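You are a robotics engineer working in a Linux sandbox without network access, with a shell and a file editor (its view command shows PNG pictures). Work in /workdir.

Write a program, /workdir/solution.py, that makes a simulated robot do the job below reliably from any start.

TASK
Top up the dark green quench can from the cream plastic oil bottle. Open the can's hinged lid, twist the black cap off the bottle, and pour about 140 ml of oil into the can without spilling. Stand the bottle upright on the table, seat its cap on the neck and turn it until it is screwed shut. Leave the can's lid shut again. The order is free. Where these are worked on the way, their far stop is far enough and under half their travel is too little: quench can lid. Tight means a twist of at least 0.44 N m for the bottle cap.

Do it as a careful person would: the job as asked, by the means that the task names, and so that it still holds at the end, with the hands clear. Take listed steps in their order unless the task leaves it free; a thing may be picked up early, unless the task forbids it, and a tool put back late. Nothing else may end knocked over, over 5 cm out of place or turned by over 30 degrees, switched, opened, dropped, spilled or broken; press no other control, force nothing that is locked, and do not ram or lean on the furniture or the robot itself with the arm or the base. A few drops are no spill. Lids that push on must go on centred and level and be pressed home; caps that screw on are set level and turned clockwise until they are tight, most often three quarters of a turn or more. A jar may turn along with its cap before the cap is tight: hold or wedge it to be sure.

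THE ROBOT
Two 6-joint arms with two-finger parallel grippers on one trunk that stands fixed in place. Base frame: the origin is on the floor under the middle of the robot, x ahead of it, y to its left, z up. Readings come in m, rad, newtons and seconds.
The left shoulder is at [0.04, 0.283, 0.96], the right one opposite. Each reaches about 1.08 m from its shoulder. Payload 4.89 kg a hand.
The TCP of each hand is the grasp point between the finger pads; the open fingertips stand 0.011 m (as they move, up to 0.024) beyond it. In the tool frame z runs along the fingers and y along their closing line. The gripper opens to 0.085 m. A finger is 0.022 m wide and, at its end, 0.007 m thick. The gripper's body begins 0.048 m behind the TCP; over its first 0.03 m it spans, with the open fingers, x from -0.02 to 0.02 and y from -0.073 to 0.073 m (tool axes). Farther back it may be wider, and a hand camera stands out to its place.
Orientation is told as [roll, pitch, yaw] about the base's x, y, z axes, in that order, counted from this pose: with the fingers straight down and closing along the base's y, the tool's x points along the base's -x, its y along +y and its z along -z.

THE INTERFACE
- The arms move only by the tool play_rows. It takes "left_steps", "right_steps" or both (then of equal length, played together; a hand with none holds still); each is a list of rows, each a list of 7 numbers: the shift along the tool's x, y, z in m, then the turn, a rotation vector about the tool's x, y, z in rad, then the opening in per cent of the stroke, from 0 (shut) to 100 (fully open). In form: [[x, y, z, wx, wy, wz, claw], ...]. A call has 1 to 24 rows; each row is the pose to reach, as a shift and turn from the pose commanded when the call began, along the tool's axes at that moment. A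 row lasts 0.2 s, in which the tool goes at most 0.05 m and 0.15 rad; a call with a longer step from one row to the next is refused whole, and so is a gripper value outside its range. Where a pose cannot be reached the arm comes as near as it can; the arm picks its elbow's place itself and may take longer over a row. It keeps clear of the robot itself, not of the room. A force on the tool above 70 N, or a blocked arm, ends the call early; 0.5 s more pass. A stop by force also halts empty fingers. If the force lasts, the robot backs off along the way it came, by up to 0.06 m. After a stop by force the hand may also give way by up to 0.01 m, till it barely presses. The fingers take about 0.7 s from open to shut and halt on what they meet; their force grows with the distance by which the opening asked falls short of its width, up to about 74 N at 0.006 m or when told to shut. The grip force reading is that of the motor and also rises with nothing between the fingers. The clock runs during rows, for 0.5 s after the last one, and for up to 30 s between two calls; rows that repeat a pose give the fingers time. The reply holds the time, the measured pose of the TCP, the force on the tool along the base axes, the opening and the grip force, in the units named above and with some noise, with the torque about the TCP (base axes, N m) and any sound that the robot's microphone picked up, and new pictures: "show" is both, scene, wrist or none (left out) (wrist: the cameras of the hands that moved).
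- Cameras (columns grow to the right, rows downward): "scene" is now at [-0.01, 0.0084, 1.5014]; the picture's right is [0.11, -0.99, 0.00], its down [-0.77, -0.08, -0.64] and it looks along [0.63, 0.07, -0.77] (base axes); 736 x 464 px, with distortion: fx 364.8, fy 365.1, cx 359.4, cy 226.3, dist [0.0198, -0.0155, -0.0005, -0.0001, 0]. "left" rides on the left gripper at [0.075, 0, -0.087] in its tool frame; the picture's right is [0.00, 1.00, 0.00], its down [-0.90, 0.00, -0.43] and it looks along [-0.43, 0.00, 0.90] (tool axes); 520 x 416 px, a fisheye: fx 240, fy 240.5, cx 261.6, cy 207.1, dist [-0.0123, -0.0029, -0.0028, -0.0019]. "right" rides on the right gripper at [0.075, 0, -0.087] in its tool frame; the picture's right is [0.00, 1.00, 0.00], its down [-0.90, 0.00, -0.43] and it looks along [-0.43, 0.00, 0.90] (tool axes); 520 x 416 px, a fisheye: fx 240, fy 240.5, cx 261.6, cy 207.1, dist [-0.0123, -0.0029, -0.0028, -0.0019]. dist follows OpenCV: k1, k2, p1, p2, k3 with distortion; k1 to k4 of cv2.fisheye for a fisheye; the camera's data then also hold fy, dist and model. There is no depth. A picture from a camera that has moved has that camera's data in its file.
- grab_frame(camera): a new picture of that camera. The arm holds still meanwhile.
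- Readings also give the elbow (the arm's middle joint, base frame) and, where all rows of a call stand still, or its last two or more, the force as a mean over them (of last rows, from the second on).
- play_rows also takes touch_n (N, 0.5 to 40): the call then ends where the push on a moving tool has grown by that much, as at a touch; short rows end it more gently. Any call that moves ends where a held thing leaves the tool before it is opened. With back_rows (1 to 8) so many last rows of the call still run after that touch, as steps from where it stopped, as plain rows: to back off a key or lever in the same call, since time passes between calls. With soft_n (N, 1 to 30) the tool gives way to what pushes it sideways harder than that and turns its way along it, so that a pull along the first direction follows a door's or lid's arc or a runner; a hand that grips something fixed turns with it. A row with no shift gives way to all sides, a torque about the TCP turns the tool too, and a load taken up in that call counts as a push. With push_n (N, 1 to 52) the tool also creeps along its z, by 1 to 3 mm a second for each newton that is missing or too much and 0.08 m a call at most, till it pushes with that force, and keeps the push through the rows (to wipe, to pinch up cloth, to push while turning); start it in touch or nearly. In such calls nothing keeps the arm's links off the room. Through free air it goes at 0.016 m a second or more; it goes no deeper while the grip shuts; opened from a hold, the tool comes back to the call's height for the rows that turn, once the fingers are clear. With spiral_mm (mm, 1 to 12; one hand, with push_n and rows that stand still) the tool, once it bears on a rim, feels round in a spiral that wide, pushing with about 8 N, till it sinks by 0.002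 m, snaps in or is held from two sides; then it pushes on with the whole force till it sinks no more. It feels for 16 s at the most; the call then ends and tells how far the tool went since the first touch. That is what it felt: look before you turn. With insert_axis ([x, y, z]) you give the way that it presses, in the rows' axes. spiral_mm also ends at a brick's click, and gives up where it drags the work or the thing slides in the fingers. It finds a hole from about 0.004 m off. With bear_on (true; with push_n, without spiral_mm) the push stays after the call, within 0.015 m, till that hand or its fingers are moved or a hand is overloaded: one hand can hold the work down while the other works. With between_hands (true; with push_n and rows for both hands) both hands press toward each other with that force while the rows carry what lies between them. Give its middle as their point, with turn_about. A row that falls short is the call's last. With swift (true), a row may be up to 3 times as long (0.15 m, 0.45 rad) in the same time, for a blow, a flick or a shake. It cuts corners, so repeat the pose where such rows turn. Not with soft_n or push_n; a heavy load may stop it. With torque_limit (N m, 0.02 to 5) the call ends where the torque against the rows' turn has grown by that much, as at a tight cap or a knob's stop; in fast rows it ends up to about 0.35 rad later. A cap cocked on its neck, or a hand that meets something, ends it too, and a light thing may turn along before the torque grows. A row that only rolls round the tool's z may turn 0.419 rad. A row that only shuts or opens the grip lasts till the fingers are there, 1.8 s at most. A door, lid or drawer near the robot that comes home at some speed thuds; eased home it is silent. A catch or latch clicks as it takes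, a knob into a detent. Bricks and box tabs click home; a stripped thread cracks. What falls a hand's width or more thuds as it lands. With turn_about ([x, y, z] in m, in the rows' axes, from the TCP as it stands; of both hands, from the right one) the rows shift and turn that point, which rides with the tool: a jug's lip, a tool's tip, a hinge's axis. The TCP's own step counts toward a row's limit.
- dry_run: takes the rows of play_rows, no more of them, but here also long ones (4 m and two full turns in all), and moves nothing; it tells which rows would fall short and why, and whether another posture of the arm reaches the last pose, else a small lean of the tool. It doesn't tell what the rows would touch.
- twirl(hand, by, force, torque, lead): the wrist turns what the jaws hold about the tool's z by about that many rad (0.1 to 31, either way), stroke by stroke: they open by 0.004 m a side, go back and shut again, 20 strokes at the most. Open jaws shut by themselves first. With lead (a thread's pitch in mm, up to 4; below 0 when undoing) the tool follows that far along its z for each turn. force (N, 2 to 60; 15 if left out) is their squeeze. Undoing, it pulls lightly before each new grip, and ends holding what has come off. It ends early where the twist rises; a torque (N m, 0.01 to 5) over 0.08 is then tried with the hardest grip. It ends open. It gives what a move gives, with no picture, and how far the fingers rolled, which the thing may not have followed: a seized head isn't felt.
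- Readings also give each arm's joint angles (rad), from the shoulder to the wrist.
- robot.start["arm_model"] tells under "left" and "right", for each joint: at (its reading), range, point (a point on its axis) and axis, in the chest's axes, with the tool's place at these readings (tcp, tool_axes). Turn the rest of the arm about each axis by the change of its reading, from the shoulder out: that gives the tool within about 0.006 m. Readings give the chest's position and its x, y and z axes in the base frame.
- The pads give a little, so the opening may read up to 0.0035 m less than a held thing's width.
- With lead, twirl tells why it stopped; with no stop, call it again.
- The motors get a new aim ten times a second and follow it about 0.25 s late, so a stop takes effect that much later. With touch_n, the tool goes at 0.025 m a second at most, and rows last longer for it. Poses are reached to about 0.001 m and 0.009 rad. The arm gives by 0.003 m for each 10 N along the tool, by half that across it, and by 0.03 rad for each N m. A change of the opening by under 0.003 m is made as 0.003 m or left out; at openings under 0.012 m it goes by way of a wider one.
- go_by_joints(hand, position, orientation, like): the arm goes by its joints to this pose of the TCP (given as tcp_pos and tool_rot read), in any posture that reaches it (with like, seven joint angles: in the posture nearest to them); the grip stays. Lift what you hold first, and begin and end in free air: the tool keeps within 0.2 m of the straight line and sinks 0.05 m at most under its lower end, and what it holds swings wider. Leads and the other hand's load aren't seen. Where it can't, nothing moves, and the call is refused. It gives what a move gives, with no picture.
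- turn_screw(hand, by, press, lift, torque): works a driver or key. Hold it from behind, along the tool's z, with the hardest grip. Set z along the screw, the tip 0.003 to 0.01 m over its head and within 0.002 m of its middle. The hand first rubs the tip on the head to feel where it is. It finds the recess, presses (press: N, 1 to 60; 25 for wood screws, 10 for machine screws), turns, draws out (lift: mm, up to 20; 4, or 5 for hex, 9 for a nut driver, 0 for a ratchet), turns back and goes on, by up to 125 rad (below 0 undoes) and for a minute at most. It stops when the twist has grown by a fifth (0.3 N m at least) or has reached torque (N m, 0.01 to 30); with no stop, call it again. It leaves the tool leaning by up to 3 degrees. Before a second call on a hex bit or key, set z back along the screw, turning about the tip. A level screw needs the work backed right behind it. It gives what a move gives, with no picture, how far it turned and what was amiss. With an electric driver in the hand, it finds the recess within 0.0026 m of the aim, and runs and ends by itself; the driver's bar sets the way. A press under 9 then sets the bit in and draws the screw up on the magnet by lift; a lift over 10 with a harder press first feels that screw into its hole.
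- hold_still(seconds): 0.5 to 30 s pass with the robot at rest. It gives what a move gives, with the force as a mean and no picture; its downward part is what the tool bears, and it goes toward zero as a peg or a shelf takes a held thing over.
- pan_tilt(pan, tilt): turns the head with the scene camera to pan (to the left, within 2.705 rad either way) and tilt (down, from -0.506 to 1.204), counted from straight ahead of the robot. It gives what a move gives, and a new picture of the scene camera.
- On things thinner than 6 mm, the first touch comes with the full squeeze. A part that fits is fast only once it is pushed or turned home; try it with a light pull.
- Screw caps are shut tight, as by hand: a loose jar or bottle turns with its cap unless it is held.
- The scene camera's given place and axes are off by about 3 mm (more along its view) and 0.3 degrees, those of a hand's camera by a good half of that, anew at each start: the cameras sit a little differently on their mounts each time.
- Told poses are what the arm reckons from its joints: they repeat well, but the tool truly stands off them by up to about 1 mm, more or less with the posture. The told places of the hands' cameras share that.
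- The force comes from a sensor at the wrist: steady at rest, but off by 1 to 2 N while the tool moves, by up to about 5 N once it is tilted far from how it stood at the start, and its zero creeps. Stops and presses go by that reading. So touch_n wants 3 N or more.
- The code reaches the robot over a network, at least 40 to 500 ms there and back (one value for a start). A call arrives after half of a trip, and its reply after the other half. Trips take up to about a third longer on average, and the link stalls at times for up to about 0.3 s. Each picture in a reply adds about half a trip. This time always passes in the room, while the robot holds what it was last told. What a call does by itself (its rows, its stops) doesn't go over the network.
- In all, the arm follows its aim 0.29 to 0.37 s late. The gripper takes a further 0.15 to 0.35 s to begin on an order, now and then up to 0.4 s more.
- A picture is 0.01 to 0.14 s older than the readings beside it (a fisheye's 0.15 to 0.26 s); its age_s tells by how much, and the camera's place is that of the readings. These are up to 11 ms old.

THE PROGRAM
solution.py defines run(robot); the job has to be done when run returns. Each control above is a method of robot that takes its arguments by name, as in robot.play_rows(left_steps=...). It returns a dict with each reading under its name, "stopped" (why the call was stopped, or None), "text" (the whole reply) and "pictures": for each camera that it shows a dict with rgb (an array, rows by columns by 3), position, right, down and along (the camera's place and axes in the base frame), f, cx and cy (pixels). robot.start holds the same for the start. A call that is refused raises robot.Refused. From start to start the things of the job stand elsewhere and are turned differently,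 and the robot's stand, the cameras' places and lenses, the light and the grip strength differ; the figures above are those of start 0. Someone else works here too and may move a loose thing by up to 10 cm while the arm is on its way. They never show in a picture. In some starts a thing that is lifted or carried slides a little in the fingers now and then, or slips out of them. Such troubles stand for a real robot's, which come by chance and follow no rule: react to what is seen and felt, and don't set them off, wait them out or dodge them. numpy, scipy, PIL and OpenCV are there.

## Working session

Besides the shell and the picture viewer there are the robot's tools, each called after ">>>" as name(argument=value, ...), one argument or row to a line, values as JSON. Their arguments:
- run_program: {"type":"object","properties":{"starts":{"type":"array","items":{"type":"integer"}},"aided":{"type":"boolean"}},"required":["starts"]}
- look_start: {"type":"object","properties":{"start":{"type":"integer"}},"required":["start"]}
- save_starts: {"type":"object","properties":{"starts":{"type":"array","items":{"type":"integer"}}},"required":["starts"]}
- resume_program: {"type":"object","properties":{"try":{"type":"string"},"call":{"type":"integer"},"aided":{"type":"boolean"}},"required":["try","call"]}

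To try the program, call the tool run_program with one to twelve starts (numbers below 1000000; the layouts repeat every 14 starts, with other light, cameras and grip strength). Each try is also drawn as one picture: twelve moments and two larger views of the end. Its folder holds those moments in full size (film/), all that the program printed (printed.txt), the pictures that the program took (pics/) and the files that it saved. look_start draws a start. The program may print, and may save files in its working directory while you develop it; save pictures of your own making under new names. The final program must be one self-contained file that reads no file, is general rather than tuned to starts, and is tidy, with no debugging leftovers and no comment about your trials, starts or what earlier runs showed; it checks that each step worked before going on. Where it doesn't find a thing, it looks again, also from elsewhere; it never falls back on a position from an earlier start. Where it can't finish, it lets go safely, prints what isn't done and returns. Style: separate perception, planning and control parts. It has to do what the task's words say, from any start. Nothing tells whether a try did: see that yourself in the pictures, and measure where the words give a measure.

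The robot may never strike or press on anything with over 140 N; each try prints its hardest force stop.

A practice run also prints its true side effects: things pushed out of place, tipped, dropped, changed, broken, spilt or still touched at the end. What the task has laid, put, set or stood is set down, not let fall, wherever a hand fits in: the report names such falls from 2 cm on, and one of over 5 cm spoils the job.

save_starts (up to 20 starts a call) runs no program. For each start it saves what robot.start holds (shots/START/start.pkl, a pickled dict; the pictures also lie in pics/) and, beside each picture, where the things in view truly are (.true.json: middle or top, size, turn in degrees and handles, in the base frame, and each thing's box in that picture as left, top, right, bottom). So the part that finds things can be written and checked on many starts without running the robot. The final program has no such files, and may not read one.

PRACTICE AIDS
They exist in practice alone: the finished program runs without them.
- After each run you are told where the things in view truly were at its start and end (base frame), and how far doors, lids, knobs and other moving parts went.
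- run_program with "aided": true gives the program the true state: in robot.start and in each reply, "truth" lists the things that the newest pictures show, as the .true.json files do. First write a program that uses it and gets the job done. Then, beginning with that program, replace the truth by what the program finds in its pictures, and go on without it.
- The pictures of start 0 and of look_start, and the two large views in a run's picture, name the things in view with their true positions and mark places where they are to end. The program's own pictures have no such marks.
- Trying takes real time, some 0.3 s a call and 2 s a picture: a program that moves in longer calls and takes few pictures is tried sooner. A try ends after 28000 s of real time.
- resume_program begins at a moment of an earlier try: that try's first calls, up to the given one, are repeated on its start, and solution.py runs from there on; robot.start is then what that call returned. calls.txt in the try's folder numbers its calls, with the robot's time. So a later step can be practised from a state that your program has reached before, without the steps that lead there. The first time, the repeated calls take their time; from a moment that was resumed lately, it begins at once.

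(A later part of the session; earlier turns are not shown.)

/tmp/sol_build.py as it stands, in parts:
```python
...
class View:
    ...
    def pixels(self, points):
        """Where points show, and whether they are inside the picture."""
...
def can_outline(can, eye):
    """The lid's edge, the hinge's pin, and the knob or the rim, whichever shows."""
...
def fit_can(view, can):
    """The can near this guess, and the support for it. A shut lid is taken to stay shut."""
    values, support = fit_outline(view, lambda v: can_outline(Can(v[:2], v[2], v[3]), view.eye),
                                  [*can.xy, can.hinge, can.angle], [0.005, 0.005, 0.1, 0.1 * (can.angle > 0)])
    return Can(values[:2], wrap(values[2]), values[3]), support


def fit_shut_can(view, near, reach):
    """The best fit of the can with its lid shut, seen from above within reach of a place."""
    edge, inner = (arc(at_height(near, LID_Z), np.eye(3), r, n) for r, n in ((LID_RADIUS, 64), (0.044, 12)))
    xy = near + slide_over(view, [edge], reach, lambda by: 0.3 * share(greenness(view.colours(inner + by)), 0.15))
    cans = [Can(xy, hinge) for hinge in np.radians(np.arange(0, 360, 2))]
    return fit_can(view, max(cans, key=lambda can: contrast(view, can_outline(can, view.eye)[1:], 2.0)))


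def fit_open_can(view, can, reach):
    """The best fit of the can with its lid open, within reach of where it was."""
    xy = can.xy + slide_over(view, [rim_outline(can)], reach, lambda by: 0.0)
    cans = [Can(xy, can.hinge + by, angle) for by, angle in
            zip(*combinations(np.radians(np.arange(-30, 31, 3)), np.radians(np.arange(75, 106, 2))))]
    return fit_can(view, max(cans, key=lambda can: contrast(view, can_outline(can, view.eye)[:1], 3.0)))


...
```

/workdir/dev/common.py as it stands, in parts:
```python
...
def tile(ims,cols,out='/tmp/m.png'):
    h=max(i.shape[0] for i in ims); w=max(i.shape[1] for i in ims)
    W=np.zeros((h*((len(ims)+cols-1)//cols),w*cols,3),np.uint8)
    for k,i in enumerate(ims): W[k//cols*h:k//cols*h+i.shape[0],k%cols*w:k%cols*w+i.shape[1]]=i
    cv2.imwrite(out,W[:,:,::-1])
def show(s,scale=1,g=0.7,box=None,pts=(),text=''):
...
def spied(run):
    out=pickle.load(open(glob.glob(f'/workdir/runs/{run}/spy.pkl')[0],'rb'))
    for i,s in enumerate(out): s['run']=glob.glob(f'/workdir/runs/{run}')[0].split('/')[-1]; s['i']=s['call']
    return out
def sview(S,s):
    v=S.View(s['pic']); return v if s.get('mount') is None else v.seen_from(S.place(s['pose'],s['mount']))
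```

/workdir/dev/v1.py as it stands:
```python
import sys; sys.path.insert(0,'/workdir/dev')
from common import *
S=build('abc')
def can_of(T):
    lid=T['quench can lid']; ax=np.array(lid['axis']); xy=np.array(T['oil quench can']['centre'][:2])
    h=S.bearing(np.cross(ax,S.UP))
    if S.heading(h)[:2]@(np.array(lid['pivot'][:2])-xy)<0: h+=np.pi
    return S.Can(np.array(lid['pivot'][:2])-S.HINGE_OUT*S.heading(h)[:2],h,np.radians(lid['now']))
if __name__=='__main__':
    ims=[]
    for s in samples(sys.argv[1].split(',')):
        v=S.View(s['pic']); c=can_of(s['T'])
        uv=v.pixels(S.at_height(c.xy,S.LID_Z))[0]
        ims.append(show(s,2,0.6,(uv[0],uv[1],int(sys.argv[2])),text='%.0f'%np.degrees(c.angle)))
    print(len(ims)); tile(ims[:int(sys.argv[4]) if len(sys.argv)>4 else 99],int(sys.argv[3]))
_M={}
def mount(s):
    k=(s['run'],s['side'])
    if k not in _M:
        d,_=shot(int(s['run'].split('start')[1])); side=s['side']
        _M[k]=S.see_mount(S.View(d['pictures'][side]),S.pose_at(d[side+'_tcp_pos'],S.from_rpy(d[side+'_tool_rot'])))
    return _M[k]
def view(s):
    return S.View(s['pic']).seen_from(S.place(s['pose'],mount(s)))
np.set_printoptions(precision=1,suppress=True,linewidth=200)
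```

>>> run_program(
  starts=[13,14,15,16,17,18],
  aided=true,
)

```text
start 13: the program ran to its end; ended at 579 s after 319 calls; force stops 0; side effects: none; picture: runs/016_start13/film.png
truly, at the start (base frame, m): quench can lid middle [0.571, -0.185, 0.976], turned to -0.0 degrees (shut 0.0, open 105.0); quenching oil bottle middle [0.583, 0.057, 0.889], turned 110.0 degrees; oil quench can middle [0.571, -0.187, 0.88], turned -170.0 degrees; welding table top [0.773, 0.01, 0.79], turned -90.0 degrees; bottle cap middle [0.583, 0.057, 0.983], turned 110.0 degrees
truly, at the end (base frame, m): quench can lid middle [0.57, -0.185, 0.976], turned to -0.0 degrees (shut 0.0, open 105.0); quenching oil bottle middle [0.583, 0.059, 0.889], turned 105.0 degrees; oil quench can middle [0.571, -0.187, 0.88], turned -170.0 degrees; welding table top [0.773, 0.01, 0.79], turned -90.0 degrees; bottle cap middle [0.583, 0.059, 0.984], turned -145.0 degrees
truly, parts that move: quench can lid turns from 0 (shut) to 105 (open) degrees: -0 at the start, -0 to 105 on the way, -0 at the end
se now lies on the row's line, as far along as the tool got"]
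   #208 358s see_held_bottle grip [-3.8  0.3 -0.9] pitch -2.1 err [-0.1 -0.9 -0.1]
   #213 364s see_held_bottle grip [-0.5  0.2  1.9] pitch -1.0 err [ 0.4 -0.9 -0.1]
   #216 369s see_can ('[-0.6 -1.9]', 'hinge 0.5 angle 105.2 true 105.0')
   #221 376s see_held_bottle grip [-0.5  0.1  1.9] pitch -1.1 err [ 0.8 -0.8 -0.2]
Trouble while trying to pour the oil: the can is no longer where it was.
   #227 385s see_held_bottle grip [-0.6  0.   1.9] pitch -1.0 err [ 0.2 -1.1  0.1]
   #230 394s [play_rows] ["stopped in row 11 (left hand): the force on the tool changed by as much as was asked; the commanded pose now lies on the row's line, as far along as the tool got"]
   #234 398s see_held_bottle grip [-1.3  0.7 -0.3] pitch -1.7 err [-0.3 -0.6 -0.3]
   #239 404s see_held_bottle grip [-0.   0.1  1.2] pitch -1.0 err [ 1.  -1.3 -0. ]
   #243 409s see_can ('[-0.9 -2. ]', 'hinge 0.7 angle 105.3 true 105.0')
   #248 417s see_held_bottle grip [-0.2 -0.1  1.1] pitch -0.9 err [ 0.5 -0.2 -0.5]
Trouble while trying to pour the oil: the can is no longer where it was.
   #251 421s == screw the cap shut
   #254 426s see_held_bottle grip [-6.5 -0.  -1.2] pitch -2.1 err [ 0.1 -0.6 -0.2]
   #257 434s [play_rows] ["stopped in row 7 (left hand): the force on the tool changed by as much as was asked; the commanded pose now lies on the row's line, as far along as the tool got"]
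   #261 438s see_held_bottle grip [-7.1  0.5 -2.4] pitch -2.4 err [-0.3 -0.3  0. ]
   #266 444s see_held_bottle grip [-0.3  0.1  1.2] pitch -1.1 err [ 0.2 -0.6 -0.2]
   #270 450s see_bottle_top [ 0.2 -0.7] cap in hand [ 0.4  0.3 -4.2] tilt 1
   #273 455s see_bottle_top [ 0.9 -1. ] cap in hand [ 0.1  0.4 -4.1] tilt 1
   #283 474s see_cap_gap 15.4 cap [  0.   0. 109.]
   #284 492s [play_rows] ['the right tool went since the first touch: [-0.0008, 0.0003, 0.0001]']
   #286 494s see_cap_gap 5.8 cap [ 1.  0. 98.]
   #287 515s [twirl] ['fingers rolled: 3.072', 'strokes: 3', 'stopped: the twist at the wrist rose to the torque asked for']
   #293 522s see_cap_gap 3.0 cap [ 0.  0. 95.]
   #293 522s == leave the bottle standing
   #300 533s see_standing_bottle [-0.9  1. ]
   #300 533s == shut the lid
   #305 542s see_can ('[-0.6 -2. ]', 'hinge 0.6 angle 105.2 true 105.0')
   #311 565s [play_rows] ['heard: thud']
   #317 574s see_can ('[-0.3 -1.2]', 'hinge 0.3 angle 0.0 true -0.0')
   #317 574s == draw the hands clear
Poured about 0 ml. Not done: pour the oil.

start 14: the program ran to its end; ended at 428 s after 185 calls; force stops 0; side effects: none; picture: runs/016_start14/film.png
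truly, at the start (base frame, m): quench can lid middle [0.589, -0.124, 0.976], turned to -0.0 degrees (shut 0.0, open 105.0); quenching oil bottle middle [0.659, 0.325, 0.889], turned -168.0 degrees; oil quench can middle [0.59, -0.126, 0.88], turned -156.0 degrees; welding table top [0.773, 0.01, 0.79], turned -90.0 degrees
truly, at the end (base frame, m): quench can lid middle [0.589, -0.124, 0.976], turned to -0.0 degrees (shut 0.0, open 105.0); quenching oil bottle middle [0.647, 0.322, 0.889], turned -168.0 degrees; oil quench can middle [0.59, -0.126, 0.88], turned -156.0 degrees; welding table top [0.773, 0.01, 0.79], turned -90.0 degrees; bottle cap middle [0.647, 0.322, 0.983], turned -117.0 degrees
truly, parts that move: quench can lid turns from 0 (shut) to 105 (open) degrees: -0 at the start, -0 to 105 on the way, -0 at the end
tilt_step ml 91 step 0.11
   #95 219s plan_tilt_step ml 105 step 0.00
   #96 221s plan_tilt_step ml 117 step 0.11
   #97 224s plan_tilt_step ml 125 step 0.07
   #98 226s plan_tilt_step ml 128 step 0.29
   #99 228s plan_tilt_step ml 134 step 0.21
   #100 230s plan_tilt_step ml 138 step 0.02
   #101 232s plan_tilt_step ml 142 step 0.00
   #102 234s plan_tilt_step ml 145 step 0.00
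   #103 236s plan_tilt_step ml 146 step 0.20
   #104 238s plan_tilt_step NONE 150
   #108 244s see_held_bottle grip [-1.  -0.3 -0.2] pitch -0.3 err [-0.2  0.   0.4]
   #108 244s see_oil_depth 13.89
   #112 249s see_held_bottle grip [-0.9 -0.5 -0.4] pitch -0.1 err [-0.1 -0.  -0.1]
   #112 249s see_oil_depth 13.89
   #116 255s see_held_bottle grip [-1.  -0.5 -0.4] pitch 0.1 err [-0.1  0.  -0.2]
   #116 255s see_oil_depth 13.60
   #118 262s == screw the cap shut
   #122 270s see_held_bottle grip [-1.  -0.4 -0.2] pitch -0.1 err [ 0.3 -0.8 -0.8]
   #125 281s [play_rows] ["stopped in row 11 (right hand): the force on the tool changed by as much as was asked; the commanded pose now lies on the row's line, as far along as the tool got"]
   #129 286s see_held_bottle grip [-1.3 -0.2 -0.6] pitch 0.6 err [-0.4 -1.  -1. ]
   #134 293s see_held_bottle grip [-1.1 -0.5  0.2] pitch 0.1 err [-0.  -0.5 -0.8]
   #137 298s see_bottle_top [-0.2  0.4] cap in hand [-1.3 -0.2 10.2] tilt 1
   #140 304s see_bottle_top [-1.   0.9] cap in hand [-0.7  0.  10.4] tilt 0
   #148 323s [play_rows] ["stopped in row 11 (left hand): the force on the tool changed by as much as was asked; the commanded pose now lies on the row's line, as far along as the tool got"]
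   #150 324s see_cap_gap 12.2 cap [  0.   2. 107.]
   #151 330s [play_rows] ['the left tool went since the first touch: [-0.0006, -0.0013, -0.0095]', 'stopped in row 2 (left hand): it sank and bears again, or is held from two sides; the commanded pose is now the measured one']
   #153 332s see_cap_gap 5.6 cap [ 0.  0. 98.]
   #154 352s [twirl] ['fingers rolled: 4.398', 'strokes: 3', 'stopped: the twist at the wrist rose to the torque asked for']
   #160 360s see_cap_gap 0.8 cap [-1.  0. 95.]
   #160 360s == leave the bottle standing
   #167 373s see_standing_bottle [-0.3 -0.8]
   #167 373s == shut the lid
   #172 387s see_can ('[-0.7  0.1]', 'hinge 0.7 angle 105.1 true 105.0')
   #178 412s [play_rows] ['heard: thud']
   #184 423s see_can ('[-0.6 -0. ]', 'hinge -0.1 angle 0.0 true -0.0')
   #184 423s == draw the hands clear
Poured about 136 ml. The job is done.

start 15: the program ran to its end; ended at 351 s after 185 calls; force stops 0; side effects: none; picture: runs/016_start15/film.png
truly, at the start (base frame, m): quench can lid middle [0.792, -0.243, 0.976], turned to -0.0 degrees (shut 0.0, open 105.0); quenching oil bottle middle [0.67, 0.146, 0.889], turned -51.0 degrees; oil quench can middle [0.792, -0.245, 0.88], turned -170.0 degrees; welding table top [0.823, 0.01, 0.79], turned -90.0 degrees; bottle cap middle [0.67, 0.146, 0.983], turned -51.0 degrees
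truly, at the end (base frame, m): quench can lid middle [0.792, -0.243, 0.976], turned to -0.0 degrees (shut 0.0, open 105.0); quenching oil bottle middle [0.671, 0.145, 0.889], turned -51.0 degrees; oil quench can middle [0.792, -0.245, 0.88], turned -170.0 degrees; welding table top [0.823, 0.01, 0.79], turned -90.0 degrees
truly, parts that move: quench can lid turns from 0 (shut) to 105 (open) degrees: -0 at the start, -0 to 105 on the way, -0 at the end
2s plan_tilt_step ml 23 step 1.40
   #92 174s plan_tilt_step ml 41 step 1.40
   #93 176s plan_tilt_step ml 73 step 0.12
   #94 177s plan_tilt_step ml 89 step 0.00
   #95 179s plan_tilt_step ml 103 step 0.04
   #96 180s plan_tilt_step ml 112 step 0.12
   #97 182s plan_tilt_step ml 118 step 0.29
   #98 184s plan_tilt_step ml 123 step 0.34
   #99 185s plan_tilt_step ml 131 step 0.05
   #100 187s plan_tilt_step ml 136 step 0.00
   #101 189s plan_tilt_step ml 139 step 0.03
   #102 190s plan_tilt_step ml 143 step 0.00
   #103 192s plan_tilt_step ml 144 step 0.00
   #104 193s plan_tilt_step ml 146 step 0.20
   #105 195s plan_tilt_step ml 148 step 0.20
   #106 197s plan_tilt_step ml 149 step 0.20
   #107 198s plan_tilt_step NONE 153
   #111 202s see_held_bottle grip [-0.3 -0.1 -0.2] pitch 0.1 err [ 1.2 -1.4  0.7]
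   #111 202s see_oil_depth 14.04
   #115 207s see_held_bottle grip [-0.4 -0.3 -0.4] pitch 0.2 err [ 0.8 -1.   0.7]
   #115 207s see_oil_depth 14.43
   #119 211s see_held_bottle grip [-0.2 -0.  -0.3] pitch 0.1 err [ 0.8 -0.5 -0. ]
   #119 211s see_oil_depth 14.27
   #121 217s == screw the cap shut
   #124 222s see_held_bottle grip [ 0.2 -0.3  0.7] pitch -1.1 err [ 1.2 -0.1  0.9]
   #127 231s [play_rows] ["stopped in row 11 (right hand): the force on the tool changed by as much as was asked; the commanded pose now lies on the row's line, as far along as the tool got"]
   #131 235s see_held_bottle grip [-0.9 -0.3 -1.7] pitch -1.2 err [ 1.3 -0.4  0.1]
   #136 240s see_held_bottle grip [ 0.2 -0.3  1.6] pitch -0.8 err [ 1.7 -0.4  0.3]
   #139 245s see_bottle_top [-0.2 -0.6] cap in hand [ 0.4  0.5 16.5] tilt 1
   #142 250s see_bottle_top [ 0.1 -0.6] cap in hand [-0.1 -0.5 16.4] tilt 0
   #150 267s [play_rows] ["stopped in row 14 (left hand): the force on the tool changed by as much as was asked; the commanded pose now lies on the row's line, as far along as the tool got"]
   #152 268s see_cap_gap 6.4 cap [ 0.  0. 98.]
   #154 269s see_cap_gap 6.2 cap [ 0.  0. 98.]
   #155 288s [twirl] ['fingers rolled: 4.346', 'strokes: 3', 'stopped: the twist at the wrist rose to the torque asked for']
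   #161 294s see_cap_gap 2.6 cap [ 0.  0. 95.]
   #161 294s == leave the bottle standing
   #167 305s see_standing_bottle [ 1.7 -0.4]
   #167 305s == shut the lid
   #172 318s see_can ('[ 0.2 -1.8]', 'hinge 0.3 angle 105.4 true 105.0')
   #184 347s see_can ('[ 0.3 -1.4]', 'hinge -0.3 angle 0.0 true -0.0')
   #184 347s == draw the hands clear
Poured about 139 ml. The job is done.

start 16: the program ran to its end; ended at 405 s after 208 calls; force stops 0; side effects: none; picture: runs/016_start16/film.png
truly, at the start (base frame, m): quench can lid middle [0.806, -0.16, 0.976], turned to -0.0 degrees (shut 0.0, open 105.0); quenching oil bottle middle [0.786, 0.111, 0.889], turned 83.0 degrees; oil quench can middle [0.804, -0.159, 0.88], turned 69.0 degrees; welding table top [0.822, -0.083, 0.79], turned -45.0 degrees
truly, at the end (base frame, m): quench can lid middle [0.806, -0.16, 0.976], turned to -0.0 degrees (shut 0.0, open 105.0); quenching oil bottle middle [0.707, 0.068, 0.889], turned 115.0 degrees; oil quench can middle [0.804, -0.159, 0.88], turned 69.0 degrees; welding table top [0.822, -0.083, 0.79], turned -45.0 degrees
truly, parts that move: quench can lid turns from 0 (shut) to 105 (open) degrees: -0 at the start, -0 to 105 on the way, -0 at the end
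111 217s plan_tilt_step ml 20 step 1.40
   #112 218s plan_tilt_step ml 42 step 1.40
   #113 220s plan_tilt_step ml 65 step 0.47
   #114 222s plan_tilt_step ml 85 step 0.00
   #115 223s plan_tilt_step ml 95 step 0.23
   #116 225s plan_tilt_step ml 105 step 0.41
   #117 226s plan_tilt_step ml 115 step 0.19
   #118 228s plan_tilt_step ml 124 step 0.00
   #119 229s plan_tilt_step ml 130 step 0.00
   #120 231s plan_tilt_step ml 135 step 0.00
   #121 233s plan_tilt_step ml 140 step 0.00
   #122 234s plan_tilt_step ml 143 step 0.00
   #123 236s plan_tilt_step ml 146 step 0.00
   #124 237s plan_tilt_step ml 147 step 0.00
   #125 239s plan_tilt_step ml 147 step 0.20
   #126 241s plan_tilt_step NONE 150
   #130 245s see_held_bottle grip [ 0.1 -0.2  1.8] pitch -0.4 err [ 0.8 -0.2  0.1]
   #130 245s see_oil_depth 14.87
   #134 249s see_held_bottle grip [ 0.1 -0.1  1.8] pitch -0.5 err [ 1.1 -0.1 -0.1]
   #134 249s see_oil_depth 14.98
   #138 253s see_held_bottle grip [ 0.2 -0.3  2. ] pitch -0.7 err [ 1.2  0.1 -0.5]
   #138 253s see_oil_depth 14.88
   #140 259s == screw the cap shut
   #144 269s see_held_bottle grip [ 0.2 -0.5  1.9] pitch -0.9 err [0.2 1.  0.3]
   #147 278s [play_rows] ["stopped in row 11 (right hand): the force on the tool changed by as much as was asked; the commanded pose now lies on the row's line, as far along as the tool got"]
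   #151 282s see_held_bottle grip [-0.3 -0.7 -0.4] pitch -1.1 err [0.1 0.2 0.4]
   #156 287s see_held_bottle grip [ 0.8 -0.3  0.5] pitch -0.8 err [0.9 0.6 0.4]
   #159 291s see_bottle_top [-0.2  0.6] cap in hand [-0.4  0.2 15.9] tilt 1
   #162 296s see_bottle_top [0.2 0.2] cap in hand [ 0.2 -0.  15.9] tilt 1
   #170 313s [play_rows] ["stopped in row 13 (left hand): the force on the tool changed by as much as was asked; the commanded pose now lies on the row's line, as far along as the tool got"]
   #172 314s see_cap_gap 5.0 cap [ 0.  0. 98.]
   #174 315s see_cap_gap 5.0 cap [ 0.  0. 98.]
   #175 335s [twirl] ['fingers rolled: 4.398', 'strokes: 3', 'stopped: the twist at the wrist rose to the torque asked for']
   #181 341s see_cap_gap 1.8 cap [ 0.  0. 95.]
   #181 341s == leave the bottle standing
   #187 351s see_standing_bottle [-0.8  0. ]
   #187 351s == shut the lid
   #193 365s see_can ('[-1.  1.]', 'hinge -0.0 angle 102.4 true 105.0')
   #200 389s [play_rows] ['heard: thud']
   #207 400s see_can ('[ 0.8 -0.5]', 'hinge -0.4 angle 0.0 true -0.0')
   #207 400s == draw the hands clear
Poured about 136 ml. The job is done.

start 17: the program ran to its end; ended at 410 s after 183 calls; force stops 0; side effects: none; picture: runs/016_start17/film.png
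truly, at the start (base frame, m): quench can lid middle [0.805, -0.194, 0.976], turned to -0.0 degrees (shut 0.0, open 105.0); quenching oil bottle middle [0.709, 0.07, 0.889], turned 27.0 degrees; oil quench can middle [0.807, -0.194, 0.88], turned -87.0 degrees
truly, at the end (base frame, m): quench can lid middle [0.805, -0.195, 0.976], turned to -0.0 degrees (shut 0.0, open 105.0); quenching oil bottle middle [0.701, 0.066, 0.889], turned 15.0 degrees; oil quench can middle [0.807, -0.195, 0.88], turned -87.0 degrees; welding table top [0.723, 0.06, 0.79], turned -90.0 degrees
truly, parts that move: quench can lid turns from 0 (shut) to 105 (open) degrees: -0 at the start, -0 to 95.4 on the way, -0 at the end
 -2 step 2.20
   #86 196s plan_tilt_step ml -2 step 2.20
   #87 198s plan_tilt_step ml -1 step 2.20
   #88 200s plan_tilt_step ml -0 step 2.20
   #89 202s plan_tilt_step ml -3 step 2.20
   #90 205s plan_tilt_step ml -1 step 2.20
   #91 207s plan_tilt_step ml 17 step 1.40
   #92 209s plan_tilt_step ml 29 step 1.40
   #93 211s plan_tilt_step ml 47 step 1.40
   #94 213s plan_tilt_step ml 78 step 0.31
   #95 215s plan_tilt_step ml 94 step 0.01
   #96 217s plan_tilt_step ml 107 step 0.26
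   #97 219s plan_tilt_step ml 112 step 0.44
   #98 221s plan_tilt_step ml 121 step 0.36
   #99 223s plan_tilt_step ml 131 step 0.00
   #100 225s plan_tilt_step ml 138 step 0.00
   #101 227s plan_tilt_step ml 141 step 0.00
   #102 229s plan_tilt_step NONE 147
   #106 234s see_held_bottle grip [ 0.3  0.6 -0.3] pitch -0.5 err [ 0.7  0.3 -0.1]
   #106 234s see_oil_depth 14.77
   #110 240s see_held_bottle grip [ 0.2  0.5 -0.5] pitch -0.3 err [-0.8 -0.3 -0.2]
   #110 240s see_oil_depth 14.96
   #114 245s see_held_bottle grip [ 0.3  0.4 -0.4] pitch -0.4 err [-0.2  0.1  0.2]
   #114 245s see_oil_depth 14.86
   #116 252s == screw the cap shut
   #119 256s see_held_bottle grip [ 0.4 -0.2  0.9] pitch -1.3 err [0.5 0.9 0.2]
   #122 266s [play_rows] ["stopped in row 10 (right hand): the force on the tool changed by as much as was asked; the commanded pose now lies on the row's line, as far along as the tool got"]
   #126 271s see_held_bottle grip [-0.4  0.3 -2.5] pitch -1.8 err [-0.  -0.   0.5]
   #131 277s see_held_bottle grip [0.5 0.2 1.3] pitch -1.0 err [0.5 0.  0.6]
   #134 282s see_bottle_top [0.1 0.1] cap in hand [ 0.1 -0.3 16.1] tilt 0
   #137 288s see_bottle_top [-0.3 -0. ] cap in hand [ 1.   0.3 15.5] tilt 0
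   #145 307s [play_rows] ["stopped in row 14 (left hand): the force on the tool changed by as much as was asked; the commanded pose now lies on the row's line, as far along as the tool got"]
   #147 309s see_cap_gap 5.6 cap [ 0.  0. 98.]
   #149 310s see_cap_gap 5.4 cap [ 0.  0. 98.]
   #150 330s [twirl] ['fingers rolled: 4.346', 'strokes: 3', 'stopped: the twist at the wrist rose to the torque asked for']
   #156 338s see_cap_gap 2.4 cap [ 0.  1. 95.]
   #156 338s == leave the bottle standing
   #163 352s see_standing_bottle [0.8 0. ]
   #163 352s == shut the lid
   #169 368s see_can ('[ 1.2 -1. ]', 'hinge 0.0 angle 95.3 true 95.4')
   #182 404s see_can ('[-0.3 -1.2]', 'hinge -0.0 angle 0.0 true -0.0')
   #182 404s == draw the hands clear
Poured about 134 ml. The job is done.

start 18: the program ran to its end; ended at 545 s after 301 calls; force stops 0; side effects: spilled 28 ml or g; something was spilt; picture: runs/016_start18/film.png
truly, at the start (base frame, m): quench can lid middle [0.736, -0.297, 0.976], turned to -0.0 degrees (shut 0.0, open 105.0); quenching oil bottle middle [0.708, -0.113, 0.889], turned 161.0 degrees; oil quench can middle [0.736, -0.295, 0.88], turned 11.0 degrees; welding table top [0.723, 0.01, 0.79], turned -90.0 degrees
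truly, at the end (base frame, m): quench can lid middle [0.745, -0.289, 0.976], turned to -0.0 degrees (shut 0.0, open 105.0); quenching oil bottle middle [0.64, -0.08, 0.889], turned -169.0 degrees; oil quench can middle [0.744, -0.287, 0.88], turned 23.0 degrees; welding table top [0.723, 0.01, 0.79], turned -90.0 degrees
truly, parts that move: quench can lid turns from 0 (shut) to 105 (open) degrees: -0 at the start, -0 to 105 on the way, -0 at the end
379s [play_rows] ["stopped in row 11 (right hand): the force on the tool changed by as much as was asked; the commanded pose now lies on the row's line, as far along as the tool got"]
   #211 384s see_held_bottle grip [-1.  -0.2 -1. ] pitch -0.7 err [ 0.2  0.1 -0.6]
   #216 389s see_held_bottle grip [-0.5 -0.2  1.1] pitch -0.2 err [ 1.1  0.4 -0.4]
   #220 394s see_bottle_top [0.1 0.5] cap in hand [ 0.3  0.1 14.2] tilt 1
   #224 400s see_bottle_top [-0.   0.4] cap in hand [-0.6  0.1 12. ] tilt 1
   #232 416s [play_rows] ["stopped in row 11 (left hand): the force on the tool changed by as much as was asked; the commanded pose now lies on the row's line, as far along as the tool got"]
   #234 417s see_cap_gap 11.0 cap [  0.   1. 107.]
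   #235 422s [play_rows] ['the left tool went since the first touch: [0.0012, -0.0007, -0.0093]', 'stopped in row 2 (left hand): it sank and bears again, or is held from two sides; the commanded pose is now the measured one']
   #237 424s see_cap_gap 6.2 cap [ 0.  0. 98.]
   #238 442s [twirl] ['fingers rolled: 4.398', 'strokes: 3', 'stopped: the twist at the wrist rose to the torque asked for']
   #244 449s see_cap_gap 2.0 cap [ 0.  1. 95.]
   #244 449s == leave the bottle standing
   #250 460s see_standing_bottle [-0.3  0.7]
   #250 460s == shut the lid
   #255 471s see_can ('[-29.5 -99.8]', 'hinge -79.5 angle 0.0 true 105.0')
   #258 475s see_can NONE
   #261 480s spot_can [ 7.8 -1.6] at [ 744.  -296.5]
   #264 485s see_can ('[-48.8 111.6]', 'hinge -84.5 angle 0.0 true 105.0')
Trouble while trying to shut the lid: the can is not to be made out from above.
   #267 489s see_can NONE
   #270 494s spot_can [ 6.3 -4.4] at [ 744.  -294.5]
   #273 499s see_can NONE
   #276 505s spot_can [ 8.3 -4.4] at [ 746.  -294.5]
   #279 509s see_can ('[-43.6 105.5]', 'hinge -162.0 angle 0.0 true 105.0')
Trouble while trying to shut the lid: the can is not to be made out from above.
   #282 513s see_can NONE
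   #285 518s spot_can [10.3 -4.4] at [ 748.  -294.5]
   #288 523s see_can NONE
   #291 528s spot_can [ 8.3 -4.4] at [ 746.  -294.5]
   #294 533s see_can ('[-56.2 110.1]', 'hinge -107.4 angle 0.0 true 105.0')
Trouble while trying to shut the lid: the can is not to be made out from above.
   #297 537s see_can ('[-6.   2.8]', 'hinge -164.7 angle 0.0 true 105.0')
   #298 539s [play_rows] ['heard: thud']
   #300 540s see_can ('[-0.  -0.6]', 'hinge 0.2 angle 0.0 true -0.0')
   #300 540s == draw the hands clear
Poured about 137 ml. The job is done.
```

```bash
cd /workdir; cut -c1-150 runs/016_start18/printed.txt | head -130
```

```text
   #0 0s == find the can and the bottle
   #4 6s spot_can [ 9.8 -5.6] at [ 746.  -300.5]
   #4 6s spot_bottle [12.   0.5] at [ 720.  -112.5]
   #4 6s == open the lid
   #7 12s see_can ('[-0.9 -0.4]', 'hinge -0.2 angle 0.0 true -0.0')
   #21 47s see_can ('[2.6 0.6]', 'hinge 3.0 angle 103.2 true 105.0')
   #21 47s == take the cap off
   #24 52s spot_bottle [12.   0.5] at [ 720.  -112.5]
   #29 61s see_standing_bottle [-0.1  0.2]
solution.py:56: RuntimeWarning: invalid value encountered in divide
  return v / np.linalg.norm(v, axis=-1, keepdims=True)
   #32 64s see_standing_bottle [-0.2  0.2]
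   #35 68s see_held_bottle grip [-0.6 -0.1  0.5] pitch 0.5 err [-0.2 -0.  -0.5]
   #40 73s see_held_bottle grip [-0.5 -0.4  0.2] pitch 0.2 err [ 0.4  0.2 -0.7]
   #43 77s see_held_bottle grip [-0.6 -0.3 -0. ] pitch 0.4 err [ 0.3  0.  -1. ]
   #46 80s see_held_bottle grip [-0.5 -0.3 -0. ] pitch 0.4 err [-0.2  0.  -0.8]
   #49 89s [play_rows] ["stopped in row 11 (right hand): the force on the tool changed by as much as was asked; the commanded pose now lies on the row
   #53 93s see_held_bottle grip [-0.8  0.  -0.1] pitch 1.1 err [-0.7  0.1 -0.5]
   #58 99s see_held_bottle grip [-1.  -0.5  0.3] pitch 0.7 err [-0.6  0.6 -0.6]
   #61 105s see_bottle_top [-0.3 -0.3] cap in hand [76.1  0.8 70.5] tilt 0
   #64 110s see_bottle_top [-0.1 -0.6] cap in hand [74.3  1.2 71.2] tilt 0
   #73 148s [twirl] ['fingers rolled: -5.76', 'strokes: 3', 'stopped: it has come off its thread and is still held']
   #75 152s == pour the oil
   #81 162s see_held_bottle grip [-0.7 -0.1  1.2] pitch -1.0 err [ 0.4 -0.2 -0.5]
Trouble while trying to pour the oil: the can is no longer where it was.
   #89 180s see_held_bottle grip [-1.9 -0.1  0.3] pitch -1.2 err [ 0.4  0.2 -0.8]
   #92 188s [play_rows] ["stopped in row 10 (right hand): the force on the tool changed by as much as was asked; the commanded pose now lies on the ro
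   #96 193s see_held_bottle grip [-2.6 -0.4 -1.6] pitch -1.1 err [-0.1  0.1 -0.4]
   #101 198s see_held_bottle grip [-0.5 -0.3  1.3] pitch -0.4 err [ 0.6  0.7 -0.4]
   #106 207s see_can ('[ 3.4 -0.1]', 'hinge 2.2 angle 104.8 true 105.0')
   #112 217s see_held_bottle grip [-0.4 -0.   1.6] pitch -1.0 err [ 0.5 -0.1 -0.7]
Trouble while trying to pour the oil: the can is no longer where it was.
   #120 235s see_held_bottle grip [-1.3 -0.2 -0.4] pitch -1.8 err [ 1.   1.  -0.2]
   #123 244s [play_rows] ["stopped in row 11 (right hand): the force on the tool changed by as much as was asked; the commanded pose now lies on the r
   #127 248s see_held_bottle grip [-1.7 -0.7 -1.7] pitch -1.8 err [-0.1 -0.1 -0.5]
   #132 254s see_held_bottle grip [-0.2 -0.4  1.1] pitch -0.1 err [-0.   0.3 -0.3]
   #137 263s see_can ('[ 3.1 -0.3]', 'hinge 2.2 angle 104.8 true 105.0')
   #143 274s see_held_bottle grip [-0.1 -0.3  1.8] pitch -0.9 err [ 0.8  0.2 -0.2]
   #147 283s see_held_bottle grip [-0.2 -0.2  1.7] pitch -1.0 err [ 0.8  0.1 -0.7]
   #152 291s see_held_bottle grip [-0.1 -0.3  2.1] pitch -1.0 err [ 0.8 -0.  -0.2]
   #152 291s see_oil_depth 31.92
   #156 295s see_held_bottle grip [-0.2 -0.2  1.9] pitch -0.7 err [ 1.3 -0.3 -0.1]
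   #156 295s see_oil_depth 31.78
   #160 299s see_held_bottle grip [-0.3 -0.1  1.9] pitch -0.6 err [ 1.3 -0.2 -0.9]
   #160 299s see_oil_depth 32.58
   #162 302s plan_tilt_step ml -3 step 2.20
   #163 304s plan_tilt_step ml 0 step 2.20
   #164 305s plan_tilt_step ml -2 step 2.20
   #165 307s plan_tilt_step ml -3 step 2.20
   #166 309s plan_tilt_step ml 1 step 2.20
   #167 311s plan_tilt_step ml 0 step 2.20
   #168 313s plan_tilt_step ml -6 step 2.20
   #169 315s plan_tilt_step ml -3 step 2.20
   #170 316s plan_tilt_step ml -0 step 2.20
   #171 318s plan_tilt_step ml -2 step 2.20
   #172 320s plan_tilt_step ml 8 step 2.20
   #173 322s plan_tilt_step ml 22 step 1.40
   #174 324s plan_tilt_step ml 43 step 1.40
   #175 325s plan_tilt_step ml 67 step 0.43
   #176 327s plan_tilt_step ml 88 step 0.00
   #177 328s plan_tilt_step ml 102 step 0.00
   #178 330s plan_tilt_step ml 107 step 0.39
   #179 332s plan_tilt_step ml 118 step 0.29
   #180 333s plan_tilt_step ml 123 step 0.12
   #181 335s plan_tilt_step ml 133 step 0.00
   #182 336s plan_tilt_step ml 137 step 0.00
   #183 338s plan_tilt_step ml 143 step 0.00
   #184 340s plan_tilt_step ml 144 step 0.00
   #185 341s plan_tilt_step ml 145 step 0.20
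   #186 343s plan_tilt_step NONE 150
   #190 347s see_held_bottle grip [-0.4  0.   1.8] pitch -0.0 err [0.5 0.4 0.1]
   #190 347s see_oil_depth 14.57
   #194 351s see_held_bottle grip [-0.3  0.   2. ] pitch -0.3 err [0.9 0.4 0. ]
   #194 351s see_oil_depth 14.69
   #198 355s see_held_bottle grip [-0.4 -0.1  1.6] pitch -0.1 err [ 0.7  0.3 -0.2]
   #198 355s see_oil_depth 14.98
   #200 362s == screw the cap shut
   #204 370s see_held_bottle grip [-0.  -0.2  1.8] pitch -1.1 err [1.3 0.9 0.3]
   #207 379s [play_rows] ["stopped in row 11 (right hand): the force on the tool changed by as much as was asked; the commanded pose now lies on the r
   #211 384s see_held_bottle grip [-1.  -0.2 -1. ] pitch -0.7 err [ 0.2  0.1 -0.6]
   #216 389s see_held_bottle grip [-0.5 -0.2  1.1] pitch -0.2 err [ 1.1  0.4 -0.4]
   #220 394s see_bottle_top [0.1 0.5] cap in hand [ 0.3  0.1 14.2] tilt 1
   #224 400s see_bottle_top [-0.   0.4] cap in hand [-0.6  0.1 12. ] tilt 1
   #232 416s [play_rows] ["stopped in row 11 (left hand): the force on the tool changed by as much as was asked; the commanded pose now lies on the ro
   #234 417s see_cap_gap 11.0 cap [  0.   1. 107.]
   #235 422s [play_rows] ['the left tool went since the first touch: [0.0012, -0.0007, -0.0093]', 'stopped in row 2 (left hand): it sank and bears aga
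   #237 424s see_cap_gap 6.2 cap [ 0.  0. 98.]
   #238 442s [twirl] ['fingers rolled: 4.398', 'strokes: 3', 'stopped: the twist at the wrist rose to the torque asked for']
   #244 449s see_cap_gap 2.0 cap [ 0.  1. 95.]
   #244 449s == leave the bottle standing
   #250 460s see_standing_bottle [-0.3  0.7]
   #250 460s == shut the lid
   #255 471s see_can ('[-29.5 -99.8]', 'hinge -79.5 angle 0.0 true 105.0')
   #258 475s see_can NONE
   #261 480s spot_can [ 7.8 -1.6] at [ 744.  -296.5]
   #264 485s see_can ('[-48.8 111.6]', 'hinge -84.5 angle 0.0 true 105.0')
Trouble while trying to shut the lid: the can is not to be made out from above.
   #267 489s see_can NONE
   #270 494s spot_can [ 6.3 -4.4] at [ 744.  -294.5]
   #273 499s see_can NONE
   #276 505s spot_can [ 8.3 -4.4] at [ 746.  -294.5]
   #279 509s see_can ('[-43.6 105.5]', 'hinge -162.0 angle 0.0 true 105.0')
Trouble while trying to shut the lid: the can is not to be made out from above.
   #282 513s see_can NONE
   #285 518s spot_can [10.3 -4.4] at [ 748.  -294.5]
   #288 523s see_can NONE
   #291 528s spot_can [ 8.3 -4.4] at [ 746.  -294.5]
   #294 533s see_can ('[-56.2 110.1]', 'hinge -107.4 angle 0.0 true 105.0')
Trouble while trying to shut the lid: the can is not to be made out from above.
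   #297 537s see_can ('[-6.   2.8]', 'hinge -164.7 angle 0.0 true 105.0')
   #298 539s [play_rows] ['heard: thud']
   #300 540s see_can ('[-0.  -0.6]', 'hinge 0.2 angle 0.0 true -0.0')
   #300 540s == draw the hands clear
Poured about 137 ml. The job is done.
```

View /workdir/runs/016_start18/film.png

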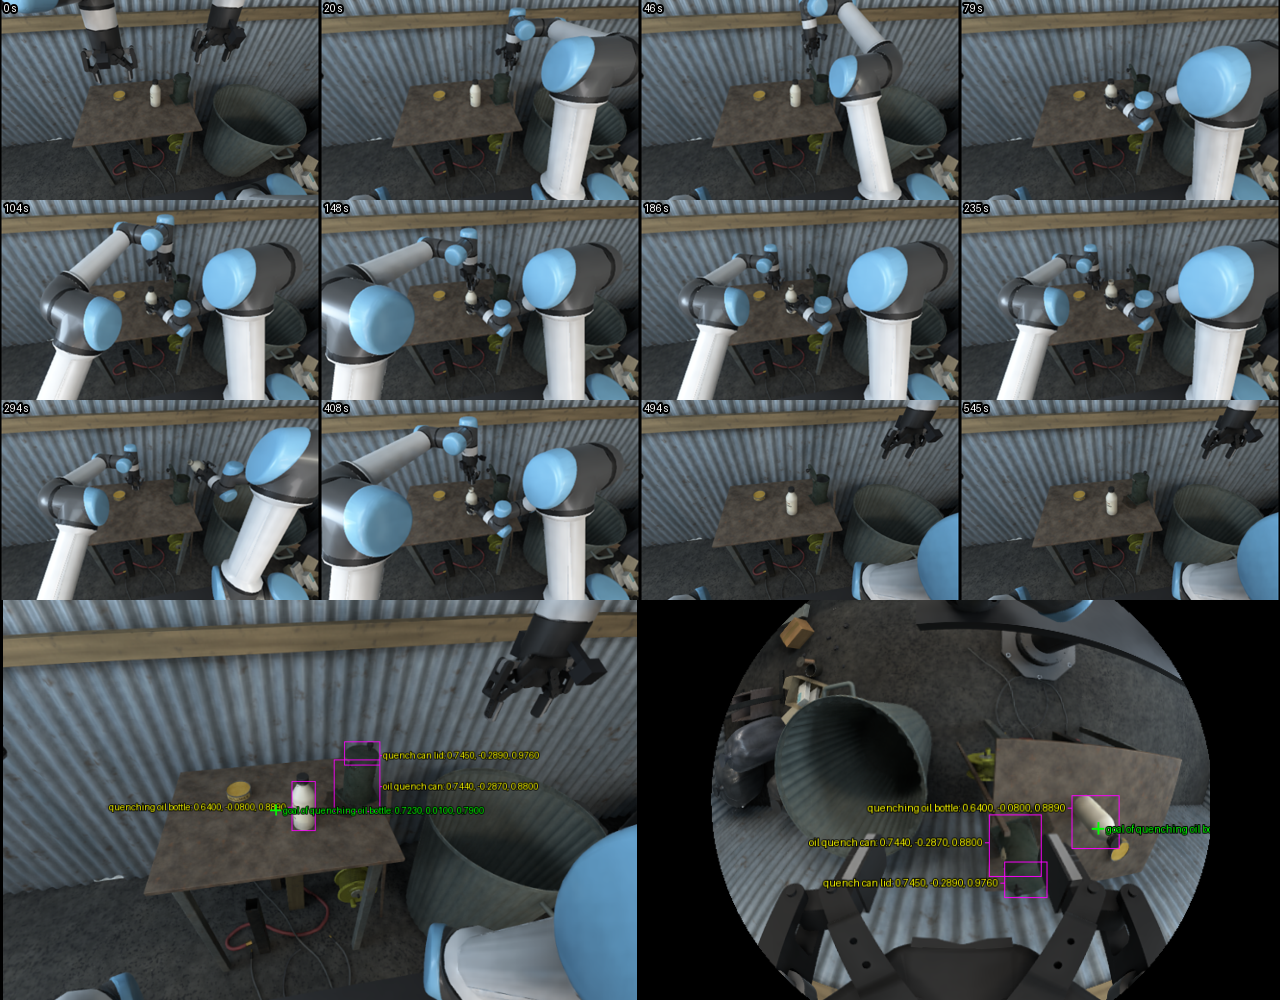

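```bash
cd /workdir; cut -c1-150 runs/016_start13/printed.txt | head -50
```

```text
   #0 0s == find the can and the bottle
   #4 6s spot_can [9.9 3.5] at [ 580.8 -183.3]
   #4 6s spot_bottle [1.3 1.6] at [584.3  58.6]
   #4 6s == open the lid
   #7 11s see_can ('[-0.2 -1.3]', 'hinge 0.3 angle 0.0 true -0.0')
   #21 45s see_can ('[-0.6 -2.2]', 'hinge 0.6 angle 105.1 true 105.0')
   #21 45s == take the cap off
   #24 50s spot_bottle [1.3 1.6] at [584.3  58.6]
   #29 60s see_standing_bottle [-0.8  0.5]
solution.py:56: RuntimeWarning: invalid value encountered in divide
  return v / np.linalg.norm(v, axis=-1, keepdims=True)
   #32 63s see_standing_bottle [-0.6 -0. ]
   #35 67s see_held_bottle grip [-0.4  0.3  0.6] pitch -0.7 err [-0.1 -0.5 -0.3]
   #40 73s see_held_bottle grip [-0.5  0.1  1. ] pitch -0.8 err [ 0.3 -0.6 -0.4]
   #43 78s see_bottle_top [ 0.5 -0.8] cap in hand [74.4  0.8 71.2] tilt 0
   #46 84s see_bottle_top [ 1.3 -0.9] cap in hand [74.5 -0.2 70.8] tilt 0
   #55 122s [twirl] ['fingers rolled: -5.76', 'strokes: 3', 'stopped: it has come off its thread and is still held']
   #57 126s == pour the oil
   #63 137s see_held_bottle grip [-0.4  0.3  1.1] pitch -0.9 err [ 0.3 -1.  -0.3]
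Trouble while trying to pour the oil: the can is no longer where it was.
   #69 145s see_held_bottle grip [-0.2  0.2  1.2] pitch -1.0 err [ 0.7 -0.6 -0.6]
   #72 154s [play_rows] ["stopped in row 11 (left hand): the force on the tool changed by as much as was asked; the commanded pose now lies on the row
   #76 158s see_held_bottle grip [-0.8  0.4 -0.4] pitch -1.4 err [ 0.3 -0.8 -0.2]
   #81 165s see_held_bottle grip [0.1 0.2 2.2] pitch -1.2 err [ 1.  -1.2 -0.3]
   #85 170s see_can ('[-0.8 -1.8]', 'hinge 0.6 angle 105.2 true 105.0')
   #90 178s see_held_bottle grip [0.2 0.2 2.2] pitch -1.2 err [ 0.1 -0.8 -0. ]
Trouble while trying to pour the oil: the can is no longer where it was.
   #96 186s see_held_bottle grip [0.1 0.2 2.1] pitch -1.1 err [-0.1 -1.5 -0.1]
   #99 195s [play_rows] ["stopped in row 11 (left hand): the force on the tool changed by as much as was asked; the commanded pose now lies on the row
   #103 199s see_held_bottle grip [-0.3  0.7  0.3] pitch -1.6 err [ 0.  -0.5 -0.3]
   #108 205s see_held_bottle grip [-0.   0.1  1.3] pitch -1.2 err [ 0.6 -1.3 -0. ]
   #112 210s see_can ('[-0.4 -2. ]', 'hinge 0.7 angle 105.1 true 105.0')
   #117 218s see_held_bottle grip [-0.1  0.3  1.3] pitch -1.3 err [ 0.9 -0.9  0.4]
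Trouble while trying to pour the oil: the can is no longer where it was.
   #123 226s see_held_bottle grip [-0.1  0.2  1.3] pitch -1.3 err [ 0.4 -0.8  0.3]
   #126 235s [play_rows] ["stopped in row 10 (left hand): the force on the tool changed by as much as was asked; the commanded pose now lies on the ro
   #130 240s see_held_bottle grip [-0.7  0.4 -0.9] pitch -1.8 err [-0.4 -0.3 -0. ]
   #135 246s see_held_bottle grip [0.  0.2 1. ] pitch -1.1 err [ 0.9 -1.  -0.3]
   #139 251s see_can ('[-0.5 -2.2]', 'hinge 0.7 angle 105.0 true 105.0')
   #143 258s see_held_bottle grip [-0.   0.1  1. ] pitch -1.1 err [ 0.9 -0.2 -0.3]
Trouble while trying to pour the oil: the can is no longer where it was.
   #149 266s see_held_bottle grip [-4.2  0.  -0.4] pitch -2.2 err [ 0.2 -1.  -0.1]
   #152 274s [play_rows] ["stopped in row 8 (left hand): the force on the tool changed by as much as was asked; the commanded pose now lies on the row
   #156 279s see_held_bottle grip [-4.6  0.3 -1.8] pitch -2.2 err [-0.8 -0.   0. ]
   #161 285s see_held_bottle grip [-0.1  0.1  1.3] pitch -1.0 err [-0.3 -0.8 -0.2]
   #164 289s see_can ('[-0.6 -2. ]', 'hinge 0.6 angle 105.1 true 105.0')
   #169 297s see_held_bottle grip [-0.1  0.   1.4] pitch -1.1 err [ 0.8 -0.4 -0.5]
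Trouble while trying to pour the oil: the can is no longer where it was.
   #175 305s see_held_bottle grip [-2.4  0.3  0.5] pitch -1.6 err [ 0.1 -1.2 -0.5]
   #178 314s [play_rows] ["stopped in row 9 (left hand): the force on the tool changed by as much as was asked; the commanded pose now lies on the row
```

```bash
cd /workdir; cat > /tmp/s.py <<'E'
import sys; sys.path.insert(0,'/workdir/dev')
from common import *
from v1 import S, can_of
ims=[]
for run,calls in (('016_start18',(21,85,116,147,255,258)),('016_start13',(66,21))):
  for s in spied(run):
    if s['call'] in calls:
        v=sview(S,s); c=can_of(s['T']); 
        f,sup=S.fit_open_can(v,c,.11); g,sup2=S.fit_shut_can(v,c.xy,.11); h,sup3=S.fit_can(v,c)
        print(run,s['call'],(f.xy-c.xy)*1000,sup,(g.xy-c.xy)*1000,sup2,sup3)
        ims.append(show(s,.9,0.55,None,[(v.pixels(l)[0][::2],(255,0,0)) for l in S.can_outline(f,v.eye)]))
tile(ims,4)
E
python /tmp/s.py
```

```text
016_start18 21 [2.6 0.4] 0.5925925925925926 [3.  5.6] 0.5365853658536586 0.6923076923076923
016_start18 85 [-36.1 -23.2] 0.4251497005988024 [-7.3 -3.9] 0.425 0.608433734939759
016_start18 116 [-36.1 -23.2] 0.3728813559322034 [-8.1 -1.4] 0.4144144144144144 0.6069364161849711
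016_start18 147 [-33.6 -20.9] 0.38414634146341464 [-10.3  -1.3] 0.49206349206349204 0.5614035087719298
016_start18 255 [0.6 2.7] 0.660377358490566 [5.2 3.3] 0.3968253968253968 0.6815286624203821
016_start18 258 [1.9 0.6] 0.7265625 [-0.9 -9.5] 0.4146341463414634 0.6923076923076923
016_start13 21 [-0.6 -2.2] 0.8305084745762712 [ 3.  -8.7] 0.4462809917355372 0.8305084745762712
016_start13 66 [ 22.6 -42.9] 0.35428571428571426 [-29.9 -99.6] 0.35074626865671643 0.6666666666666666
```

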